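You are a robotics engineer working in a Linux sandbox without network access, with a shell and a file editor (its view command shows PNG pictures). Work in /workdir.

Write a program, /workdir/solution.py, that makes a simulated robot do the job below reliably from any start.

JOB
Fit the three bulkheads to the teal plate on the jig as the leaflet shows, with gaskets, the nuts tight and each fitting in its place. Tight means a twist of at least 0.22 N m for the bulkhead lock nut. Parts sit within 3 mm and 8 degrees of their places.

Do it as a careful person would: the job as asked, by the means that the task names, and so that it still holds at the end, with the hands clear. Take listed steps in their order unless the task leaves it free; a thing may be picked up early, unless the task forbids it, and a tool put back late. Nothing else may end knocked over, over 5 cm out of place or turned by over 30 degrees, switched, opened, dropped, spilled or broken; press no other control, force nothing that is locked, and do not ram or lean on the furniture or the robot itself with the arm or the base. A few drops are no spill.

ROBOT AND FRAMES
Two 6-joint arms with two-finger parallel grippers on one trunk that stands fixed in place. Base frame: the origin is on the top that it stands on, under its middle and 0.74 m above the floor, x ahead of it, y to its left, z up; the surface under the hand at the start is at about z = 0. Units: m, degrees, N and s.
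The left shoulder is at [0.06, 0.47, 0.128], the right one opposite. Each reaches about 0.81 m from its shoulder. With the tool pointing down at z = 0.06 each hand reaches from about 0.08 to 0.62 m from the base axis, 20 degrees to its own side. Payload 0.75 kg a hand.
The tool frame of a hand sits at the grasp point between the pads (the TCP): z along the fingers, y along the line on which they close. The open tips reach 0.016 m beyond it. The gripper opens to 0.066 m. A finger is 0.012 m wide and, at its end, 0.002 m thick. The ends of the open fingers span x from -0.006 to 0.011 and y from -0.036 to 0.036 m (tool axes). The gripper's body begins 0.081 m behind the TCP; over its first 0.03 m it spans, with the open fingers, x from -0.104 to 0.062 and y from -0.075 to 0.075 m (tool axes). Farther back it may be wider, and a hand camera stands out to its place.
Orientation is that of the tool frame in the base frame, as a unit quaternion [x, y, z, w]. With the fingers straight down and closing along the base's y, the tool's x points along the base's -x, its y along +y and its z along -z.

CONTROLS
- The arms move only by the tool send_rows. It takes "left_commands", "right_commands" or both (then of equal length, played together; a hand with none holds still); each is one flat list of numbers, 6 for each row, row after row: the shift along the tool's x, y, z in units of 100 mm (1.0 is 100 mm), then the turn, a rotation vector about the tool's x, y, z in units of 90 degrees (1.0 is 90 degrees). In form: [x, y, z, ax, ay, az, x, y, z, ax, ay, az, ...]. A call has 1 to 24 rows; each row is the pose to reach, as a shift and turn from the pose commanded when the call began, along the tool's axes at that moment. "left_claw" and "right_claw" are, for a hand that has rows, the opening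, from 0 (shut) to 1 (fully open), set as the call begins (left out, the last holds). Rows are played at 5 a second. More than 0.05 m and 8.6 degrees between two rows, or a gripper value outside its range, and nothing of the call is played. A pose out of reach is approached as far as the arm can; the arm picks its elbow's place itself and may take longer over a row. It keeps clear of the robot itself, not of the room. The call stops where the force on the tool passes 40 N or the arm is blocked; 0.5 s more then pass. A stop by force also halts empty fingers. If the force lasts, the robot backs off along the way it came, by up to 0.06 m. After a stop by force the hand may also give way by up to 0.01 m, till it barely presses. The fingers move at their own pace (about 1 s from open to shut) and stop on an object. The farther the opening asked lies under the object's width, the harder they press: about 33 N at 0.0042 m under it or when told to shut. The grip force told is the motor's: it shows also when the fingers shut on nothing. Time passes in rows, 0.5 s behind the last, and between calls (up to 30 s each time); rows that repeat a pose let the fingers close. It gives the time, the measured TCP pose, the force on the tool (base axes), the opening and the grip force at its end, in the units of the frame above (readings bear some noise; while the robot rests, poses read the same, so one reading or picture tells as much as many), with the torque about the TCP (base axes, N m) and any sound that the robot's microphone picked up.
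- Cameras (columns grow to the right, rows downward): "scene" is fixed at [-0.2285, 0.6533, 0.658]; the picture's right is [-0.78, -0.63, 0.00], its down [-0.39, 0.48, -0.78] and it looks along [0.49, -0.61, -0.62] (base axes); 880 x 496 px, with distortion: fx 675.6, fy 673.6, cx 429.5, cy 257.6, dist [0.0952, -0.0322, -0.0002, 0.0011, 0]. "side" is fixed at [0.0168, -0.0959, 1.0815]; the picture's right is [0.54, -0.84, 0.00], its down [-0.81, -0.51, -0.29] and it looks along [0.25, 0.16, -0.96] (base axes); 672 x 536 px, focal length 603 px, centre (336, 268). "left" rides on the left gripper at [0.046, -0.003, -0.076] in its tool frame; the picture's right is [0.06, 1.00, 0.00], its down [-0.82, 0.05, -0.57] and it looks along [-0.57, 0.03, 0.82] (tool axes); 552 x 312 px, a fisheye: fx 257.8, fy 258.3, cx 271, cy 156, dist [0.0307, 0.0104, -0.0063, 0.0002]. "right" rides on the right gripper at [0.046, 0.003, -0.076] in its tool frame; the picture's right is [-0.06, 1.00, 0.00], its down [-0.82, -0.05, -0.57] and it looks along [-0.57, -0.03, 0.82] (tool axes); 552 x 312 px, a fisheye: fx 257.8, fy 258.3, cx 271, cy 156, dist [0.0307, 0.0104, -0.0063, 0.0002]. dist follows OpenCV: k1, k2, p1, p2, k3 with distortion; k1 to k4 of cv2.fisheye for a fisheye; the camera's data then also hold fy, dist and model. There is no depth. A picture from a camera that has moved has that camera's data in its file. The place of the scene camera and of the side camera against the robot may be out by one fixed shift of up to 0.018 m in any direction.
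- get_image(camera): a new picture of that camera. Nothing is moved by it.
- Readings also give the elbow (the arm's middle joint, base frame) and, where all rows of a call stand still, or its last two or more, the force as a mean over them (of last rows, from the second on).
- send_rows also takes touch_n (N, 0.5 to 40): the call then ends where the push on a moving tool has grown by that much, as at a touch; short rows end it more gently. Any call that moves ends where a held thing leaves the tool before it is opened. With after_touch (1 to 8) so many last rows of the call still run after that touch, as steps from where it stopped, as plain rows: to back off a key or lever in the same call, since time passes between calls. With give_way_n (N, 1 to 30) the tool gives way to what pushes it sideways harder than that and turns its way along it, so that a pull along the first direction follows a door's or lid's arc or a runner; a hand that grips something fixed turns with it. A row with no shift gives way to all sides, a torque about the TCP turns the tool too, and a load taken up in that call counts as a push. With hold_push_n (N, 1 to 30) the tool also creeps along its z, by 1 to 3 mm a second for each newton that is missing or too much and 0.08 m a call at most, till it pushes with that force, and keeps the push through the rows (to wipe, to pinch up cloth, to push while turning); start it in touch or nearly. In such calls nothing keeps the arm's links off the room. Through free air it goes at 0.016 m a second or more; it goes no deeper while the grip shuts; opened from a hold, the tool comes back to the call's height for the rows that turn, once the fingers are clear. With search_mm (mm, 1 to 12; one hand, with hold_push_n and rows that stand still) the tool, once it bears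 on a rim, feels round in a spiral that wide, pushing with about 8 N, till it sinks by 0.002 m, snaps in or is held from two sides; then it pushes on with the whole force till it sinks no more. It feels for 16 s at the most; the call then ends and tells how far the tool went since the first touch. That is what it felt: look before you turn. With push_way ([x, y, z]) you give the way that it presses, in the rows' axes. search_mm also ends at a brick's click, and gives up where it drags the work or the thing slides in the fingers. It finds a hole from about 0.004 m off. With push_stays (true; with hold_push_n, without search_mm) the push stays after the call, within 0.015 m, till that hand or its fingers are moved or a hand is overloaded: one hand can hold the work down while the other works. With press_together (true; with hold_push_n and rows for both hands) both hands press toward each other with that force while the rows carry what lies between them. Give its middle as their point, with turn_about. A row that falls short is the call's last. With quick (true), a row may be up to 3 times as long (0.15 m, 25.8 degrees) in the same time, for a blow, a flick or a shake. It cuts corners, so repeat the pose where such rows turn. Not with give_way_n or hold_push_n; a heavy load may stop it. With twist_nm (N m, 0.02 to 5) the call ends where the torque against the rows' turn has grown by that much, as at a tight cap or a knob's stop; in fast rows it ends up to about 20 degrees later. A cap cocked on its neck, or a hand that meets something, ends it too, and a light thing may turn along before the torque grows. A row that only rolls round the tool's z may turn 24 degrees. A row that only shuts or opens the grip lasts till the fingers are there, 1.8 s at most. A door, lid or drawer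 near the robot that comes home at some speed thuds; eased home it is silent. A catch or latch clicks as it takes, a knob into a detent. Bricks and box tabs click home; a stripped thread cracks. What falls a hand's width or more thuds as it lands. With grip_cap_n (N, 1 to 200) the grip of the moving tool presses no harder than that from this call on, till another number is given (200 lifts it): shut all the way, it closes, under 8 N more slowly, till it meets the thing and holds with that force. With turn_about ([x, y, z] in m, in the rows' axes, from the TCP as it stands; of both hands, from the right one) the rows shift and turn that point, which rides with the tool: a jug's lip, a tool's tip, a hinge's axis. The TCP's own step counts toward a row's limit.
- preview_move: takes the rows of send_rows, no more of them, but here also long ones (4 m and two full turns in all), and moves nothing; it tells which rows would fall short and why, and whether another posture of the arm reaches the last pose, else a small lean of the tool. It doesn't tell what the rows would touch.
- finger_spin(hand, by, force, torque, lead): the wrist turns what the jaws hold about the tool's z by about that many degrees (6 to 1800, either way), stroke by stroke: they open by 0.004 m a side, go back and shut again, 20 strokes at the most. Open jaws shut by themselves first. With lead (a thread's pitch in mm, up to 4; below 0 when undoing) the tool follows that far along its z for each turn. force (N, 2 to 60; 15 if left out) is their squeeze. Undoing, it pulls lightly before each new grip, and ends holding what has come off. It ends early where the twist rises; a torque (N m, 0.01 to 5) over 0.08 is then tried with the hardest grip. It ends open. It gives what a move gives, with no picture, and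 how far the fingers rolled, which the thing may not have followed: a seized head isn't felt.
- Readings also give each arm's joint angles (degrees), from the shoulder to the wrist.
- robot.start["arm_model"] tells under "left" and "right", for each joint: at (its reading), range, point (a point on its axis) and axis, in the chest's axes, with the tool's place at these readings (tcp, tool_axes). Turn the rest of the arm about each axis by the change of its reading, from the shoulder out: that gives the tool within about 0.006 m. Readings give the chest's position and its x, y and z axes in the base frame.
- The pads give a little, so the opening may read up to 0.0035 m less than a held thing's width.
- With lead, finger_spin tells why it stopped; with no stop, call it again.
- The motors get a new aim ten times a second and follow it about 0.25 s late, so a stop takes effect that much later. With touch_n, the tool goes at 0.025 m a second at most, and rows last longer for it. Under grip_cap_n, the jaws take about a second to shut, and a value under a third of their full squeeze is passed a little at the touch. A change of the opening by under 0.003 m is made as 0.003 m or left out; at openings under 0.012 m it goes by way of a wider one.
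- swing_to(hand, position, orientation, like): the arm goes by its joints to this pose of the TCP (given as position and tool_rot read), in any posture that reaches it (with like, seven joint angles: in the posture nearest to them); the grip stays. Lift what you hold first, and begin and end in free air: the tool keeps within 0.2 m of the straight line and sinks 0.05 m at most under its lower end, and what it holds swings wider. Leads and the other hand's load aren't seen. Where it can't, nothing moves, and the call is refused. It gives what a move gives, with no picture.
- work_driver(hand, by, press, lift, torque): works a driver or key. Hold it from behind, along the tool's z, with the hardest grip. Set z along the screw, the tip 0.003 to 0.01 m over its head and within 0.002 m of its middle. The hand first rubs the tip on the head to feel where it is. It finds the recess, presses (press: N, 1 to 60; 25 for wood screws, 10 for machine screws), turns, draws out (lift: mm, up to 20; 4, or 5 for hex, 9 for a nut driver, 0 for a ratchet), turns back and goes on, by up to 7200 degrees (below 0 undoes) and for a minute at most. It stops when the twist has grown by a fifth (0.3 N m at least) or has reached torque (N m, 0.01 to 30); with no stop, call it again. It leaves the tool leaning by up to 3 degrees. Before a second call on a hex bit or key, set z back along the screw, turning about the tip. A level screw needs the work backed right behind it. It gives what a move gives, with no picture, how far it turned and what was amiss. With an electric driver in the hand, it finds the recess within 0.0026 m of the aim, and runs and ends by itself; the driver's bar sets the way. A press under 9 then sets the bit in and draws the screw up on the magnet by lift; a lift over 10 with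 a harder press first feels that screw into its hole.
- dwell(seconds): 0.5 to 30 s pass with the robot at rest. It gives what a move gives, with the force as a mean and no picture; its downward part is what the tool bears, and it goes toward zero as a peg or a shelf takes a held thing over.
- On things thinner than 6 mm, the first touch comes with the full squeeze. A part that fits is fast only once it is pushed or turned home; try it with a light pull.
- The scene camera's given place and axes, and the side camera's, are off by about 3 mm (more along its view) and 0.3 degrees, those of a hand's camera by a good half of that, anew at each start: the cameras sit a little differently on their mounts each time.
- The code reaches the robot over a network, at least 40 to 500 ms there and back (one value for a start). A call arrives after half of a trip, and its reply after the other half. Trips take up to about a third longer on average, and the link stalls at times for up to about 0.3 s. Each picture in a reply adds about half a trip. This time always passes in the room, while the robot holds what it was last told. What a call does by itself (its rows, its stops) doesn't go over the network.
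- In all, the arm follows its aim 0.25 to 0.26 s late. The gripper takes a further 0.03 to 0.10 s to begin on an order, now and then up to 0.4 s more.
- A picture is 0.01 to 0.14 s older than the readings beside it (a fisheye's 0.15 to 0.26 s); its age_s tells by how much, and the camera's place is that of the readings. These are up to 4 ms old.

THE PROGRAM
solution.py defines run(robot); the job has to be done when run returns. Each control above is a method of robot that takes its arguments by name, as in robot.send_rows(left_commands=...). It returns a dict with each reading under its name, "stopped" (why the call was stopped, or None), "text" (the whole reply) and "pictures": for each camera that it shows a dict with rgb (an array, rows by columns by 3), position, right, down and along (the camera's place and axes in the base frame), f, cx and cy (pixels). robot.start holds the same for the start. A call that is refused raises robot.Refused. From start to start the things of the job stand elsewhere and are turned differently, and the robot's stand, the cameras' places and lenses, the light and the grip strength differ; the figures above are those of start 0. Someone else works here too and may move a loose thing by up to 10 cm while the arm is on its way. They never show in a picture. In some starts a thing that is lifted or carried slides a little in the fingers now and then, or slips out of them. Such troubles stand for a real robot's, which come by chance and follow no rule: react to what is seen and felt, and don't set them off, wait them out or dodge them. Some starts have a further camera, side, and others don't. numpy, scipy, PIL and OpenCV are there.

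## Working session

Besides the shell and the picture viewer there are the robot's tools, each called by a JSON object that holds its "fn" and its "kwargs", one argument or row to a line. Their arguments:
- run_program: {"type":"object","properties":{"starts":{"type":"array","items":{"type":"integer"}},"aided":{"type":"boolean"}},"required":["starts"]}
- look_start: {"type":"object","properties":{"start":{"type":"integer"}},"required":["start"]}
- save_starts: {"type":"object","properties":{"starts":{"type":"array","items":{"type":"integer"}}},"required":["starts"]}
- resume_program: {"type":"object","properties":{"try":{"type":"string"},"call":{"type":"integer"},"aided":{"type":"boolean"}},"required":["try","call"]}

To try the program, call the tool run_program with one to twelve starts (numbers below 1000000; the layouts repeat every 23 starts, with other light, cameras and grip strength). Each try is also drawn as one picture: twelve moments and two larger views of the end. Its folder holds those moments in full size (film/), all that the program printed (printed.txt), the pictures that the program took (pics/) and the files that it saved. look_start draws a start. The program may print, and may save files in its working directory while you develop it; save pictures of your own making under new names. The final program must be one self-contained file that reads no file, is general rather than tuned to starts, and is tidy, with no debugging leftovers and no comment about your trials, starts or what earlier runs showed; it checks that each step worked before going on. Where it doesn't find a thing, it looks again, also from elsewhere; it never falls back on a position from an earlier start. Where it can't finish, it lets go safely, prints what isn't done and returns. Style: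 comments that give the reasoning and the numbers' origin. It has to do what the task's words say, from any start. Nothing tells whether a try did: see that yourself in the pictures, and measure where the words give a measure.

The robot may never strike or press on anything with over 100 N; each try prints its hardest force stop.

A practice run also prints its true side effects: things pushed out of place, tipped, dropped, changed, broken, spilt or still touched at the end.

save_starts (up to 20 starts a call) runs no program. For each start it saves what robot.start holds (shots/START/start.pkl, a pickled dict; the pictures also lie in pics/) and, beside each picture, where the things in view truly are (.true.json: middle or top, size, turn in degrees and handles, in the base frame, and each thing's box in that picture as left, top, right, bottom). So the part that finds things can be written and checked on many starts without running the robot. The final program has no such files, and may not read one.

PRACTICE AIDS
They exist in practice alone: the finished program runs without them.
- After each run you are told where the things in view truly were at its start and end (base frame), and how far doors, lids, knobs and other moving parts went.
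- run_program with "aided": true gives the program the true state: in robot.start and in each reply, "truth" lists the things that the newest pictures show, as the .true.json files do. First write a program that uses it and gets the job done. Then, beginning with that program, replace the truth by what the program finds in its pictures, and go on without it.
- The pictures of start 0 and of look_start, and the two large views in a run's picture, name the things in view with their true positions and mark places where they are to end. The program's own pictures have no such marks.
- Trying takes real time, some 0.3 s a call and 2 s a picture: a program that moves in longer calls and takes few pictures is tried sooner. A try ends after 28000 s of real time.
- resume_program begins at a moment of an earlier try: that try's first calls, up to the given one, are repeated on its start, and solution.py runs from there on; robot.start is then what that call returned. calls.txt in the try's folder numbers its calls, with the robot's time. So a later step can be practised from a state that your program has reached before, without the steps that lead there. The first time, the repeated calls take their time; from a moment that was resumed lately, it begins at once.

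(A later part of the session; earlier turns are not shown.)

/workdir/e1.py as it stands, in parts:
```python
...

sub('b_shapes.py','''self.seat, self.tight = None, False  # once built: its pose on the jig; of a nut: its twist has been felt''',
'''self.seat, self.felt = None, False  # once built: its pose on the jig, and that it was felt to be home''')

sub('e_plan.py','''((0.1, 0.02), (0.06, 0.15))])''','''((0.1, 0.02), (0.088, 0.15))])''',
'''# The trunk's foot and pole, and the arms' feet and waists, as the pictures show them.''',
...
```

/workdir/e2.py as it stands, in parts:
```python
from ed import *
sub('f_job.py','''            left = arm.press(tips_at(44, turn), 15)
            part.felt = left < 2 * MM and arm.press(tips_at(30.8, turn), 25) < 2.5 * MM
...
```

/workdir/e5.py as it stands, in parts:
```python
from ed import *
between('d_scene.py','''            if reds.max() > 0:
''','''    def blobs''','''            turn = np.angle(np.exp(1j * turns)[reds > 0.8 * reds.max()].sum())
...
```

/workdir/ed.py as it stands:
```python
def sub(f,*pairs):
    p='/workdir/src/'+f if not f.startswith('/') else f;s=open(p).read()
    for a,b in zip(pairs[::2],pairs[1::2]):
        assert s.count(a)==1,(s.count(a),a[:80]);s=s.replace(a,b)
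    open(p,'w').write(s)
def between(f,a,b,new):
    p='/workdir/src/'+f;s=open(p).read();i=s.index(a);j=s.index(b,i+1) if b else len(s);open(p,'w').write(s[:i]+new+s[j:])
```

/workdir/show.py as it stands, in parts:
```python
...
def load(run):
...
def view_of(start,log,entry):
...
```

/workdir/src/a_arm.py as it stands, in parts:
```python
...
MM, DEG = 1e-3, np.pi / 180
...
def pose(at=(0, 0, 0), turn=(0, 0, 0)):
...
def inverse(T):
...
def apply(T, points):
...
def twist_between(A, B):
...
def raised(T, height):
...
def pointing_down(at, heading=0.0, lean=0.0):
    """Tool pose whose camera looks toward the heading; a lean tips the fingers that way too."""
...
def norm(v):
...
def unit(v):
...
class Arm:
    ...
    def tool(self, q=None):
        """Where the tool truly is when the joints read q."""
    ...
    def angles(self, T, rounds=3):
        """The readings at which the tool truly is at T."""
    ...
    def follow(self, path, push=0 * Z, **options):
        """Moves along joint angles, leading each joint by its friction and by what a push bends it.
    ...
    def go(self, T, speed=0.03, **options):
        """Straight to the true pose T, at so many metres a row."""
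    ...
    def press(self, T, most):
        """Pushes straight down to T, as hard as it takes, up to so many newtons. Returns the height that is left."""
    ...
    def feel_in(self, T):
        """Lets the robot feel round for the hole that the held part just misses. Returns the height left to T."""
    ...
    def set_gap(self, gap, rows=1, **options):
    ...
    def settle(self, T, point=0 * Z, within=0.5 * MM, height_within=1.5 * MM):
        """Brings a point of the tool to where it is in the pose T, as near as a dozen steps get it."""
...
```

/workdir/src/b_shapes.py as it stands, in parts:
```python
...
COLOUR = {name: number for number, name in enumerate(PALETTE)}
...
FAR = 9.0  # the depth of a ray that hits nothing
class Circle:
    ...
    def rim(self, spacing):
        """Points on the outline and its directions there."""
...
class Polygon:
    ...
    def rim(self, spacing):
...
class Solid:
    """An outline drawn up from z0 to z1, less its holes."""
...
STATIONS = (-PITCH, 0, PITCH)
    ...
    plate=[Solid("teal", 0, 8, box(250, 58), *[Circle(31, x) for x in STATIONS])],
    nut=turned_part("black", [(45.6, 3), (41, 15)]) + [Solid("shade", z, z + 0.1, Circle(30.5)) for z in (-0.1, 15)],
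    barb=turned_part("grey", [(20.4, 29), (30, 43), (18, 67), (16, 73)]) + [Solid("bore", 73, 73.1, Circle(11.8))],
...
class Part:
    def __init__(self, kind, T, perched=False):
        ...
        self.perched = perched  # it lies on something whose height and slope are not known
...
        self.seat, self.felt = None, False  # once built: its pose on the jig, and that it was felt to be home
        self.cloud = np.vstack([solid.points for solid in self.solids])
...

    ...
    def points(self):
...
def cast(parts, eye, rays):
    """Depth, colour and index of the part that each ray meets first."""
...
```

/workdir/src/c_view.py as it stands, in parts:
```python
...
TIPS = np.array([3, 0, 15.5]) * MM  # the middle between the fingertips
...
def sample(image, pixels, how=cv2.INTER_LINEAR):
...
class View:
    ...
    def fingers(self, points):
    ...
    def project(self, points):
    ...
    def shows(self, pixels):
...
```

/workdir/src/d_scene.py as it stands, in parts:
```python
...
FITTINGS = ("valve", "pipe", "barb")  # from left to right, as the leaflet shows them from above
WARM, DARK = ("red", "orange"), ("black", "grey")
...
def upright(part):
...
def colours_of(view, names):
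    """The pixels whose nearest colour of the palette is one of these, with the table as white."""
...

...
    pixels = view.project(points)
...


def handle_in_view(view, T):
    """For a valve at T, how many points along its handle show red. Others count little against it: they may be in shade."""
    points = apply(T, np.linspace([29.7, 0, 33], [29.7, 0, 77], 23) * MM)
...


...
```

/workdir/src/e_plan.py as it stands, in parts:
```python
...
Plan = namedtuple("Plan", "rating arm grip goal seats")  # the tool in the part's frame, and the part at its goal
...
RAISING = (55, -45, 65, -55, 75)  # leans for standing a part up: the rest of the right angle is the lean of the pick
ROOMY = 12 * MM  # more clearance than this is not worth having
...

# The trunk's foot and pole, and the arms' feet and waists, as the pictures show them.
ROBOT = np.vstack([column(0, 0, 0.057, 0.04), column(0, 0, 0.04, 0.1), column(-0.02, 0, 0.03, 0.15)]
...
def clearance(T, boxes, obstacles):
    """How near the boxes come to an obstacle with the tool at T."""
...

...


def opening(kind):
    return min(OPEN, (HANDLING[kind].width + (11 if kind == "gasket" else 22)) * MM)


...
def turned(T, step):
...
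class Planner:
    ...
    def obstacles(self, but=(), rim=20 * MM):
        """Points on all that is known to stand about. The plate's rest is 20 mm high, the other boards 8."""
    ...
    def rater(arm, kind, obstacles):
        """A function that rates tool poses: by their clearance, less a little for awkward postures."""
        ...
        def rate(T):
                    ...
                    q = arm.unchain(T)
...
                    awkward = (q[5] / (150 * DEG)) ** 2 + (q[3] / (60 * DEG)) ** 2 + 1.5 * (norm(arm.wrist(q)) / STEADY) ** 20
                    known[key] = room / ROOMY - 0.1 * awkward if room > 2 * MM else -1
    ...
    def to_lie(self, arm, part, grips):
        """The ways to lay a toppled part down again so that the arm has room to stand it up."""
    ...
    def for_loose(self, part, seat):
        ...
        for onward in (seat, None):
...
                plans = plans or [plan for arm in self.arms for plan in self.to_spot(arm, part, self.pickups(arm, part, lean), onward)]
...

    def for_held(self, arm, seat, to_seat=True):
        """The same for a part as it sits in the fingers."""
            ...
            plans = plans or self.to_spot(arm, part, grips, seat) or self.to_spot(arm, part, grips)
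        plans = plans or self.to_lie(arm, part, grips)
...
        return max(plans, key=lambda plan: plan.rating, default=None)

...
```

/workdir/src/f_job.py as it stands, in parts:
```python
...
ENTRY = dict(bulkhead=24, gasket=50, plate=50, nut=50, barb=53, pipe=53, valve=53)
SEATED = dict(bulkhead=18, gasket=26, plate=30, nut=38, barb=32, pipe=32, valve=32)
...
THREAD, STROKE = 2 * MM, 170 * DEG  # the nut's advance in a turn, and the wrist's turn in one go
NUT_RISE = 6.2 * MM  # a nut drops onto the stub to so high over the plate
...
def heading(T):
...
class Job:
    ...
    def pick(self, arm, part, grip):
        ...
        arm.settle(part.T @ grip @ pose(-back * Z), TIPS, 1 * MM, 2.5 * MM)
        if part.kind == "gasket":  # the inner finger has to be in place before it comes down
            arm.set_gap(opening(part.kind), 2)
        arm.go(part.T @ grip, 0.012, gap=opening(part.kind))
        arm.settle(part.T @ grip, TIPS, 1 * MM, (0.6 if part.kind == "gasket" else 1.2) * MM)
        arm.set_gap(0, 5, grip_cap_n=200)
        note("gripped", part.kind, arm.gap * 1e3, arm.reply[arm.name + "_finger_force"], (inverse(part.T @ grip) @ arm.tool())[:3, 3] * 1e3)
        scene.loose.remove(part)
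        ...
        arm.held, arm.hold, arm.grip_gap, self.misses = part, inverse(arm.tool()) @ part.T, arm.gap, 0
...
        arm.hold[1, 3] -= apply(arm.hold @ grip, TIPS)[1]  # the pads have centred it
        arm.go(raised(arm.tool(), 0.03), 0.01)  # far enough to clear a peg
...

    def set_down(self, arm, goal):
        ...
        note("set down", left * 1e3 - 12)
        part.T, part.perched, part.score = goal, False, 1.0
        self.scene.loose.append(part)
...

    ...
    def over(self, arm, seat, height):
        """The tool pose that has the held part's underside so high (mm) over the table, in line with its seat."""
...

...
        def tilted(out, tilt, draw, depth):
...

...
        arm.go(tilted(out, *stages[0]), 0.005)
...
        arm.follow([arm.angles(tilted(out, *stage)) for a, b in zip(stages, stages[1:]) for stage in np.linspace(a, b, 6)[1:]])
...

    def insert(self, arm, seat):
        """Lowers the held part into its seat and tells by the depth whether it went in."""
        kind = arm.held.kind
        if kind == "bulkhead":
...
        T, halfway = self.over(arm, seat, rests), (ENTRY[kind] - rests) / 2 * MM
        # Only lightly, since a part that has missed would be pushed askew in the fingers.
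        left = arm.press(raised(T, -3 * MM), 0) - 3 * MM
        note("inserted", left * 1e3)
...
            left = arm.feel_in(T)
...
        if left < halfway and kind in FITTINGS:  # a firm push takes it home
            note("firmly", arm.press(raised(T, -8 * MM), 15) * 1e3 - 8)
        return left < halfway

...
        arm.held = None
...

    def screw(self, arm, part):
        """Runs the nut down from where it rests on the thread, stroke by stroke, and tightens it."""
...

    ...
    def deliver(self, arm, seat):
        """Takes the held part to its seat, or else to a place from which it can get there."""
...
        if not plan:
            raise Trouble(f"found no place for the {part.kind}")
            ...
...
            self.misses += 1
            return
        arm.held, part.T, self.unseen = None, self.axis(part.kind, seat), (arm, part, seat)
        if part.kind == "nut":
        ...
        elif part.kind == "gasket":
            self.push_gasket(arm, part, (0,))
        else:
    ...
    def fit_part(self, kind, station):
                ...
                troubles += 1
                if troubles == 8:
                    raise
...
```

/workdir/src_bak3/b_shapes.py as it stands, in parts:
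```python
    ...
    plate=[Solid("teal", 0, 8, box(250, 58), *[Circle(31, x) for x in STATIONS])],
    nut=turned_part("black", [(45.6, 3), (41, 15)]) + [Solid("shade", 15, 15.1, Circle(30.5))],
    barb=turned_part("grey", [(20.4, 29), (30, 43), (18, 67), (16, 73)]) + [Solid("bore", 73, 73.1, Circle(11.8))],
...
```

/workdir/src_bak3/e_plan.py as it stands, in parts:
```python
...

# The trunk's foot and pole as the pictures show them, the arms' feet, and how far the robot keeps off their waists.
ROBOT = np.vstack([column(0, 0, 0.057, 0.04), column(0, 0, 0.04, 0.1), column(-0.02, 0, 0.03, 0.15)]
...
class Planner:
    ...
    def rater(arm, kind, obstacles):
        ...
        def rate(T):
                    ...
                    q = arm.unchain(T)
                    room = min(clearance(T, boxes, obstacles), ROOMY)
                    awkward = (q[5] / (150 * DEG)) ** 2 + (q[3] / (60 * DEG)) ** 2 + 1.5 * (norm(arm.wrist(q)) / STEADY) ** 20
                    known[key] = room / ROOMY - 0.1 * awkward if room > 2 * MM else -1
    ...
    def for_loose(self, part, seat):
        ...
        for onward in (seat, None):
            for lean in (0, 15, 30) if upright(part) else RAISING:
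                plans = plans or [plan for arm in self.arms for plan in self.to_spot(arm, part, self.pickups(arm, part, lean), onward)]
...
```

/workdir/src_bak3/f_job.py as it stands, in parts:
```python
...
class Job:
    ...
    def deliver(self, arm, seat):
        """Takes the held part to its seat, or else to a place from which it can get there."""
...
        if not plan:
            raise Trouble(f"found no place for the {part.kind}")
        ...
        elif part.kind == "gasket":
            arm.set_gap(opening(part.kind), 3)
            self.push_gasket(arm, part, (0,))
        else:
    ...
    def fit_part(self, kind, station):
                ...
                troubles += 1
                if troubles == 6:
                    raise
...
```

```bash
cd /workdir && grep -c "def tip_in" src/f_job.py && cat > e6.py <<'E'
from ed import *
between('f_job.py','    def tip_in(self','    def screw(self','''    def tip_in(self, arm, level):
        """Leads a part in by one edge from the level pose where it enters, which centres it by touch."""
        def tilted(out, tilt, draw, depth):
            pivot = own[:3, 3] + radius * MM * out
            return pose(pivot + (draw * out - depth * Z) * MM, tilt * DEG * np.cross(Z, out)) @ pose(-pivot) @ level

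        kind, own = arm.held.kind, level @ arm.hold
        radius, stages = TIPPING[kind]
        if kind == "gasket":  # the side away from the fingers goes first
            out = unit((own[:3, 3] - apply(level, TIPS)) * [1, 1, 0])
        else:  # the corner that suits the arm best
            rate = self.planner.rater(arm, kind, self.planner.obstacles([self.scene.jig], None))
            out = max((T[:3, 1] for T in turned(own, 60)), key=lambda out: rate(tilted(out, *stages[2])))
        arm.go(tilted(out, *stages[0]), 0.005)
        arm.settle(tilted(out, *stages[0]), arm.hold[:3, 3], 0.7 * MM, 0.8 * MM)
        arm.follow([arm.angles(tilted(out, *stage)) for a, b in zip(stages, stages[1:]) for stage in np.linspace(a, b, 6)[1:]])
        note("tipped", out @ level[:3, :3], twist_between(tilted(out, *stages[-1]) @ arm.hold, arm.tool() @ arm.hold) / np.repeat([MM, DEG], 3))

    def insert(self, arm, seat):
        """Lowers the held part into its seat and tells by the depth whether it went in."""
        kind = arm.held.kind
        if kind == "bulkhead":
            self.tip_in(arm, self.over(arm, seat, ENTRY[kind]))
        rests = SEATED[kind] + (NUT_RISE / MM - 1.5) * (kind == "nut")
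        T, halfway = self.over(arm, seat, rests), (ENTRY[kind] - rests) / 2 * MM
        # Only lightly, since a part that has missed would be pushed askew in the fingers.
        left = arm.press(raised(T, -3 * MM), 0) - 3 * MM
        note("inserted", left * 1e3)
        if left > 2 * MM:
            left = arm.feel_in(T)
            note("felt", left * 1e3, twist_between(T, arm.tool())[:2] * 1e3, str(arm.reply["stopped"])[30:70])
        if left < halfway and kind in FITTINGS:  # a firm push takes it home
            note("firmly", arm.press(raised(T, -8 * MM), 15) * 1e3 - 8)
        return left < halfway

    def hang_gasket(self, arm, seat):
        """Hooks the gasket over its stub, as far as the inner finger can go, which is to the top of the stub."""
        level = self.over(arm, seat, ENTRY["gasket"])
        level = raised(level, 50.5 * MM - apply(level, TIPS)[2])
        self.tip_in(arm, level)
        arm.held = None
        arm.set_gap(opening("gasket"), 3)
        arm.go(raised(level, 10 * MM), 0.005)

    def push_gasket(self, arm, part, turns):
        """The gasket clings to the stub; a fingertip on either side slides it down.

        One that hangs askew jams unless a finger meets its high side, hence the turns of the hand."""
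        def tips_at(height, turn):
            T = pointing_down(np.r_[part.T[:2, 3], height * MM], facing + arm.side * turn * DEG, lean)
            return T @ pose(-TIPS - 2 * MM * X)  # the lowest bit of the slanted fingertips

        facing, lean = heading(arm.tool()), np.arccos(min(-arm.tool()[2, 2], 1))
        for turn in turns:
            arm.go(tips_at(60, turn), 0.01, gap=35 * MM)
            arm.settle(tips_at(60, turn), TIPS, 0.8 * MM)
            part.felt = arm.press(tips_at(30.8, turn), 25) < 2.5 * MM
            note("pushed", turn, str(part.felt), (arm.tool() - tips_at(30.8, turn))[2, 3] * 1e3)
            arm.go(tips_at(65, turn), 0.01)
            if part.felt:
                return

''')
sub('f_job.py','''THREAD, STROKE =''','''# A pocket leaves a flange under a millimetre, and a gasket jams if one side stays on the stub's rim. So they
# are tilted, dipped in 2.5 mm clear of the wall, and drawn back till they nest. Each entry: the pivot's distance
# toward the low edge, and stages of tilt (degrees), shift toward that edge and depth of the pivot (mm).
TIPPING = dict(bulkhead=(25, ((10, -2.5, -4), (10, -2.5, 4.3), (10, 2.5, 5.3), (0, 1, 6.3))),
               gasket=(-15, ((10, 2.5, -8), (10, 2.5, -1), (10, -3, 0), (8, -1.2, 0))))
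THREAD, STROKE =''',
'''        if not self.insert(arm, seat):
            self.misses += 1
            return
''','''        if part.kind == "gasket":
            self.hang_gasket(arm, seat)
        elif not self.insert(arm, seat):
            self.misses += 1
            return
''',
'''            arm.set_gap(opening(part.kind), 3)
            self.push_gasket(arm, part, (0,))''','''            self.push_gasket(arm, part, (0,))''',
'''        part, plan = arm.held, self.planner.for_held(arm, self.scene.jig.T @ seat, self.misses < 2)
''','''        part, goal = arm.held, self.scene.jig.T @ seat
        # After two misses it is to be gripped afresh, if there is room to put it down.
        plan = self.planner.for_held(arm, goal, self.misses < 2) or self.planner.for_held(arm, goal)
''',
'''        arm.hold[1, 3] -= apply''','''        part.origin = part.T
        arm.hold[1, 3] -= apply''',
'''        part.T, part.perched, part.score = goal, False, 1.0''','''        part.T, part.perched, part.score = goal, False, 1.0''')
sub('b_shapes.py','''        self.seat, self.felt =''','''        self.origin = None  # where it was picked up
        self.seat, self.felt =''',
'''+ [Solid("shade", 15, 15.1, Circle(30.5))],''','''+ [Solid("shade", z, z + 0.1, Circle(30.5)) for z in (-0.1, 15)],''')
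sub('e_plan.py','''        plans = plans or self.to_lie(arm, part, grips)
''','''        plans = plans or self.to_lie(arm, part, grips)
        if not plans and part.kind == "plate":  # on a crowded table only its own rest has room for it
            plans = [Plan(0, arm, inverse(arm.hold), part.origin, False)]
''',
'''            for lean in (0, 15, 30) if upright(part) else RAISING:''','''            for lean in (0, 15, -15, 30, -30, -40) if upright(part) else RAISING:''',
'''                    room = min(clearance(T, boxes, obstacles), ROOMY)
''','''                    room = min(clearance(T, boxes, obstacles), off_the_waist(arm, T), ROOMY)
''',
'''def opening(kind):''','''def off_the_waist(arm, T):
    """The robot keeps a bar across the fingers about 0.148 m from its waist's axis; so preview_move tells."""
    bar = apply(T, np.linspace([0, -23, -43], [0, 23, -43], 5) * MM) - arm.shoulder * [1, 1, 0] - 41 * MM * Z
    return norm(np.maximum(bar, [-FAR, -FAR, 0])).min() - 0.148


def opening(kind):''',
'''# The trunk's foot and pole as the pictures show them, the arms' feet, and how far the robot keeps off their waists.''',
'''# The trunk's foot and pole, and the arms' feet and waists, as the pictures show them.''')
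sub('f_job.py','troubles == 6','troubles == 8')
sub('d_scene.py','''def handle_in_view(view, T):''','''def reds_at(view, points):
    """Whether the picture is red at each of those points that it shows."""
    pixels = view.project(points)
    column, row = pixels[view.shows(pixels)].round().astype(int).T
    return colours_of(view, WARM)[row, column] > 0


def handle_in_view(view, T):''',
'''    pixels = view.project(points)
    pixels = pixels[view.shows(pixels) & (cast([Part("valve", T)], view.eye, unit(points - view.eye))[1] == COLOUR["red"])]
    return (sample(colours_of(view, WARM), pixels[None], cv2.INTER_NEAREST) - 0.2).sum() if len(pixels) else 0
''','''    in_sight = cast([Part("valve", T)], view.eye, unit(points - view.eye))[1] == COLOUR["red"]
    return (reds_at(view, points[in_sight]) - 0.2).sum()
''')
E
python e6.py && cat > t38.py <<'E'
# red on the stub in the inspection pictures of gaskets
from show import *
STUB=np.mgrid[-8:9:4,-8:9:4,14:25:2].reshape(3,-1).T*MM
good=[];bad=[]
for d in sorted(glob.glob('runs/028*')+glob.glob('runs/031*')):
    idx=[]
    for l in open(d+'/notes.txt'):
        w=l.split()
        if len(w)>3 and w[2]=='==': kind,k=w[3],int(w[4])
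        if len(w)>3 and w[2]=='at' and kind=='gasket': idx.append((int(w[1][1:]),k))
    if not idx: continue
    start,log,views=load('/workdir/'+d)
    for i,k in idx[:14]:
        v,parts=view_of(start,log,views[i]);jig=[p for p in parts if p.kind=='jig'][0];S=jig.T@pose([STATIONS[k]*MM,0,.026])
        t=[t for t in v.truth or [] if t['name']=='bulkhead gasket' and norm(np.array(t['centre'][:2])-S[:2,3])<.03]
        if t: (good if abs(t[0]['centre'][2]-.028)<.003 else bad).append(round(reds_at(v,apply(S,STUB)).mean(),2))
print(len(good),np.sort(good)[-15:]);print(np.sort(bad))
E
python t38.py
```

```text
1
70 [0. 0. 0. 0. 0. 0. 0. 0. 0. 0. 0. 0. 0. 0. 0.]
[0.   0.   0.   0.   0.   0.   0.   0.   0.   0.   0.01 0.02 0.03 0.05 0.05 0.07 0.07 0.07 0.08 0.09 0.1  0.12 0.15 0.17 0.23 0.23 0.23 0.25 0.25 0.26 0.27 0.27 0.27 0.27 0.27
 0.4  0.45 0.45 0.53]
```

```bash
cd /workdir && ls -la . src && wc -l src/*.py && cat mk.py ed.py
```

```text
.:
total 110272
drwxr-xr-x 11 agent agent      4096 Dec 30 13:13 .
drwxr-xr-x 22 root  root       4096 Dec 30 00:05 ..
-rw-r--r--  1 agent agent      1186 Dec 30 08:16 an.py
-rw-r--r--  1 agent agent       769 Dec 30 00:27 an1.py
-rw-r--r--  1 agent agent      2286 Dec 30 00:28 an2.py
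-rw-r--r--  1 agent agent      1244 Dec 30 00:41 an3.py
-rw-r--r--  1 agent agent      6032 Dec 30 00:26 ba.py
-rw-r--r--  1 agent agent       905 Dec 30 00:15 cam.py
-rw-r--r--  1 agent agent       732 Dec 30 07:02 ck.py
-rw-r--r--  1 agent agent      1345 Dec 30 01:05 dev.py
-rw-r--r--  1 agent agent     11203 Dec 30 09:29 e1.py
-rw-r--r--  1 agent agent       463 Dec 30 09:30 e2.py
-rw-r--r--  1 agent agent       504 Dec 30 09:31 e3.py
-rw-r--r--  1 agent agent       430 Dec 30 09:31 e4.py
-rw-r--r--  1 agent agent       498 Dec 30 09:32 e5.py
-rw-r--r--  1 agent agent      7561 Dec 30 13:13 e6.py
-rw-r--r--  1 agent agent       374 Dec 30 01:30 ed.py
-rw-r--r--  1 agent agent      9622 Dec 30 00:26 eng.py
-rw-r--r--  1 agent agent      2288 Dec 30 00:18 explore2.py
-rw-r--r--  1 agent agent      1476 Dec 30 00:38 fing.py
-rw-r--r--  1 agent agent      1824 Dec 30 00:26 geo.py
-rw-r--r--  1 agent agent       257 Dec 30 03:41 jigs.pkl
-rw-r--r--  1 agent agent      1092 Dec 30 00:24 kin.py
-rw-r--r--  1 agent agent      1038 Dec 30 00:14 lay.py
-rw-r--r--  1 agent agent       686 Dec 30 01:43 mk.py
-rw-r--r--  1 agent agent        56 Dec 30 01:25 mk.sh
-rw-r--r--  1 agent agent       849 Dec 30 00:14 mont.py
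-rw-r--r--  1 agent agent       855 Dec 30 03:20 n.py
-rw-r--r--  1 agent agent      1185 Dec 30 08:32 o1.txt
-rw-r--r--  1 agent agent      1446 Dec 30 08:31 o2.txt
-rw-r--r--  1 agent agent      1170 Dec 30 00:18 ov.py
drwxr-xr-x  2 agent agent      4096 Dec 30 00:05 pics
-rw-r--r--  1 agent agent       709 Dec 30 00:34 plot.py
-rw-r--r--  1 agent agent 112445694 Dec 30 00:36 prof.pkl
-rw-r--r--  1 agent agent      1435 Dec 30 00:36 prof.py
-rw-r--r--  1 agent agent       626 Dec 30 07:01 raw.py
-rw-r--r--  1 agent agent       927 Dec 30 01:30 replay.py
drwxr-xr-x 71 agent agent      4096 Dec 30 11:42 runs
-rw-r--r--  1 agent agent      2704 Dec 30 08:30 sf.py
drwxr-xr-x 42 agent agent      4096 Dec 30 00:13 shots
-rw-r--r--  1 agent agent      1791 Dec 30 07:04 show.py
-rw-r--r--  1 agent agent    104748 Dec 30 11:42 solution.py
drwxr-xr-x  2 agent agent      4096 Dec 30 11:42 src
drwxr-xr-x  2 agent agent      4096 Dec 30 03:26 src_bak1
drwxr-xr-x  2 agent agent      4096 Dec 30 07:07 src_bak2
drwxr-xr-x  2 agent agent      4096 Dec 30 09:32 src_bak3
drwxr-xr-x  3 agent agent      4096 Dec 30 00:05 start0
-rw-r--r--  1 agent agent      1419 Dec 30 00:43 t1.py
-rw-r--r--  1 agent agent      1214 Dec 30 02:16 t10.py
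-rw-r--r--  1 agent agent       994 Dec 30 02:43 t11.py
-rw-r--r--  1 agent agent       669 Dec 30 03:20 t12.py
-rw-r--r--  1 agent agent      1317 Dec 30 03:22 t13.py
-rw-r--r--  1 agent agent       449 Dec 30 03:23 t14.py
-rw-r--r--  1 agent agent      2345 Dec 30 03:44 t15.py
-rw-r--r--  1 agent agent       674 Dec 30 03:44 t16.py
-rw-r--r--  1 agent agent       968 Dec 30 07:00 t17.py
-rw-r--r--  1 agent agent       988 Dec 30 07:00 t18.py
-rw-r--r--  1 agent agent      1577 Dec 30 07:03 t19.py
-rw-r--r--  1 agent agent      2834 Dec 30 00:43 t2.py
-rw-r--r--  1 agent agent       826 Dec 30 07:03 t20.py
-rw-r--r--  1 agent agent       750 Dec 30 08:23 t21.py
-rw-r--r--  1 agent agent       566 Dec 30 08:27 t22.py
-rw-r--r--  1 agent agent      1278 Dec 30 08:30 t23.py
-rw-r--r--  1 agent agent       648 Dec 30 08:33 t24.py
-rw-r--r--  1 agent agent      1274 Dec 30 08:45 t25.py
-rw-r--r--  1 agent agent      1463 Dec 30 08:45 t26.py
-rw-r--r--  1 agent agent       783 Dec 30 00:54 t3.py
-rw-r--r--  1 agent agent       581 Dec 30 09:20 t30.py
-rw-r--r--  1 agent agent      1143 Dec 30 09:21 t31.py
-rw-r--r--  1 agent agent       513 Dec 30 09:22 t32.py
-rw-r--r--  1 agent agent       667 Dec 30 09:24 t33.py
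-rw-r--r--  1 agent agent      1197 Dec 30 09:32 t34.py
-rw-r--r--  1 agent agent       809 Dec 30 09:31 t35.py
-rw-r--r--  1 agent agent      2325 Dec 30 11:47 t36.py
-rw-r--r--  1 agent agent       688 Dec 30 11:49 t37.py
-rw-r--r--  1 agent agent       923 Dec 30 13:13 t38.py
-rw-r--r--  1 agent agent       701 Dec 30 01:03 t4.py
-rw-r--r--  1 agent agent      1786 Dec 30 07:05 t5.py
-rw-r--r--  1 agent agent       591 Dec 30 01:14 t6.py
-rw-r--r--  1 agent agent      1174 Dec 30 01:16 t7.py
-rw-r--r--  1 agent agent      1614 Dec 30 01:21 t8.py
-rw-r--r--  1 agent agent       570 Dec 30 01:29 t9.py
-rw-r--r--  1 agent agent       330 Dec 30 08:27 tv.py
-rw-r--r--  1 agent agent      1358 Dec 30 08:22 un.py
drwxr-xr-x  2 agent agent      4096 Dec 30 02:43 v

src:
total 196
drwxr-xr-x  2 agent agent  4096 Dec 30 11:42 .
drwxr-xr-x 11 agent agent  4096 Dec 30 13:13 ..
-rw-r--r--  1 agent agent 17094 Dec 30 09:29 a_arm.py
-rw-r--r--  1 agent agent  8645 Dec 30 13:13 b_shapes.py
-rw-r--r--  1 agent agent 12080 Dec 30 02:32 c_view.py
-rw-r--r--  1 agent agent 23881 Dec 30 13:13 d_scene.py
-rw-r--r--  1 agent agent 13414 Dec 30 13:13 e_plan.py
-rw-r--r--  1 agent agent 25062 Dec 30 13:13 f_job.py
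-rw-r--r--  1 agent agent  1673 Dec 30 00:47 x1.py
-rw-r--r--  1 agent agent   558 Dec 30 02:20 x10.py
-rw-r--r--  1 agent agent  1040 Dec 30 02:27 x11.py
-rw-r--r--  1 agent agent  1405 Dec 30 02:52 x12.py
-rw-r--r--  1 agent agent   345 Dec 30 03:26 x13.py
-rw-r--r--  1 agent agent   349 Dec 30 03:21 x14.py
-rw-r--r--  1 agent agent  3660 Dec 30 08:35 x15.py
-rw-r--r--  1 agent agent  1409 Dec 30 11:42 x16.py
-rw-r--r--  1 agent agent   688 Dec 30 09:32 x17.py
-rw-r--r--  1 agent agent  1201 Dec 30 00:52 x2.py
-rw-r--r--  1 agent agent  1818 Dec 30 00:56 x3.py
-rw-r--r--  1 agent agent  1461 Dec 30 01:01 x4.py
-rw-r--r--  1 agent agent   230 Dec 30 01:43 x5.py
-rw-r--r--  1 agent agent   825 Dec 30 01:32 x6.py
-rw-r--r--  1 agent agent  1055 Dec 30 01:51 x7.py
-rw-r--r--  1 agent agent  1171 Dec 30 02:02 x8.py
-rw-r--r--  1 agent agent   546 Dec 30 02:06 x9.py
-rw-r--r--  1 agent agent  4567 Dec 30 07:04 x_dev.py
   373 src/a_arm.py
   172 src/b_shapes.py
   218 src/c_view.py
   407 src/d_scene.py
   220 src/e_plan.py
   478 src/f_job.py
    31 src/x1.py
    10 src/x10.py
    18 src/x11.py
    25 src/x12.py
     9 src/x13.py
     8 src/x14.py
    55 src/x15.py
    17 src/x16.py
    15 src/x17.py
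    22 src/x2.py
    29 src/x3.py
    25 src/x4.py
     5 src/x5.py
    11 src/x6.py
    17 src/x7.py
    20 src/x8.py
    11 src/x9.py
    79 src/x_dev.py
  2275 total
# mk.py xN [RUN CALL] : builds solution.py, with the state saved at that call of that run
import sys,glob,pickle,gzip,base64
code=''.join(open(f).read() for f in sorted(glob.glob('src/[a-h]_*.py')))+open('src/x_dev.py').read()+open(f'src/{sys.argv[1]}.py').read()
if sys.argv[2:]:
    run=glob.glob(f'runs/{sys.argv[2]}*')[0];st=pickle.load(open(f'{run}/ck{sys.argv[3]}.pkl','rb'))
    st['readings']={k:v for k,v in pickle.load(open(run+'/log.pkl','rb'))[0].items() if k.startswith(('left_','right_'))}
    code+=f"\nCHECKPOINT=({sys.argv[3]},{base64.b64encode(gzip.compress(pickle.dumps(st)))!r})\n";print(run,st['label'])
open('solution.py','w').write(code);compile(code,'s','exec')
def sub(f,*pairs):
    p='/workdir/src/'+f if not f.startswith('/') else f;s=open(p).read()
    for a,b in zip(pairs[::2],pairs[1::2]):
        assert s.count(a)==1,(s.count(a),a[:80]);s=s.replace(a,b)
    open(p,'w').write(s)
def between(f,a,b,new):
    p='/workdir/src/'+f;s=open(p).read();i=s.index(a);j=s.index(b,i+1) if b else len(s);open(p,'w').write(s[:i]+new+s[j:])
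```

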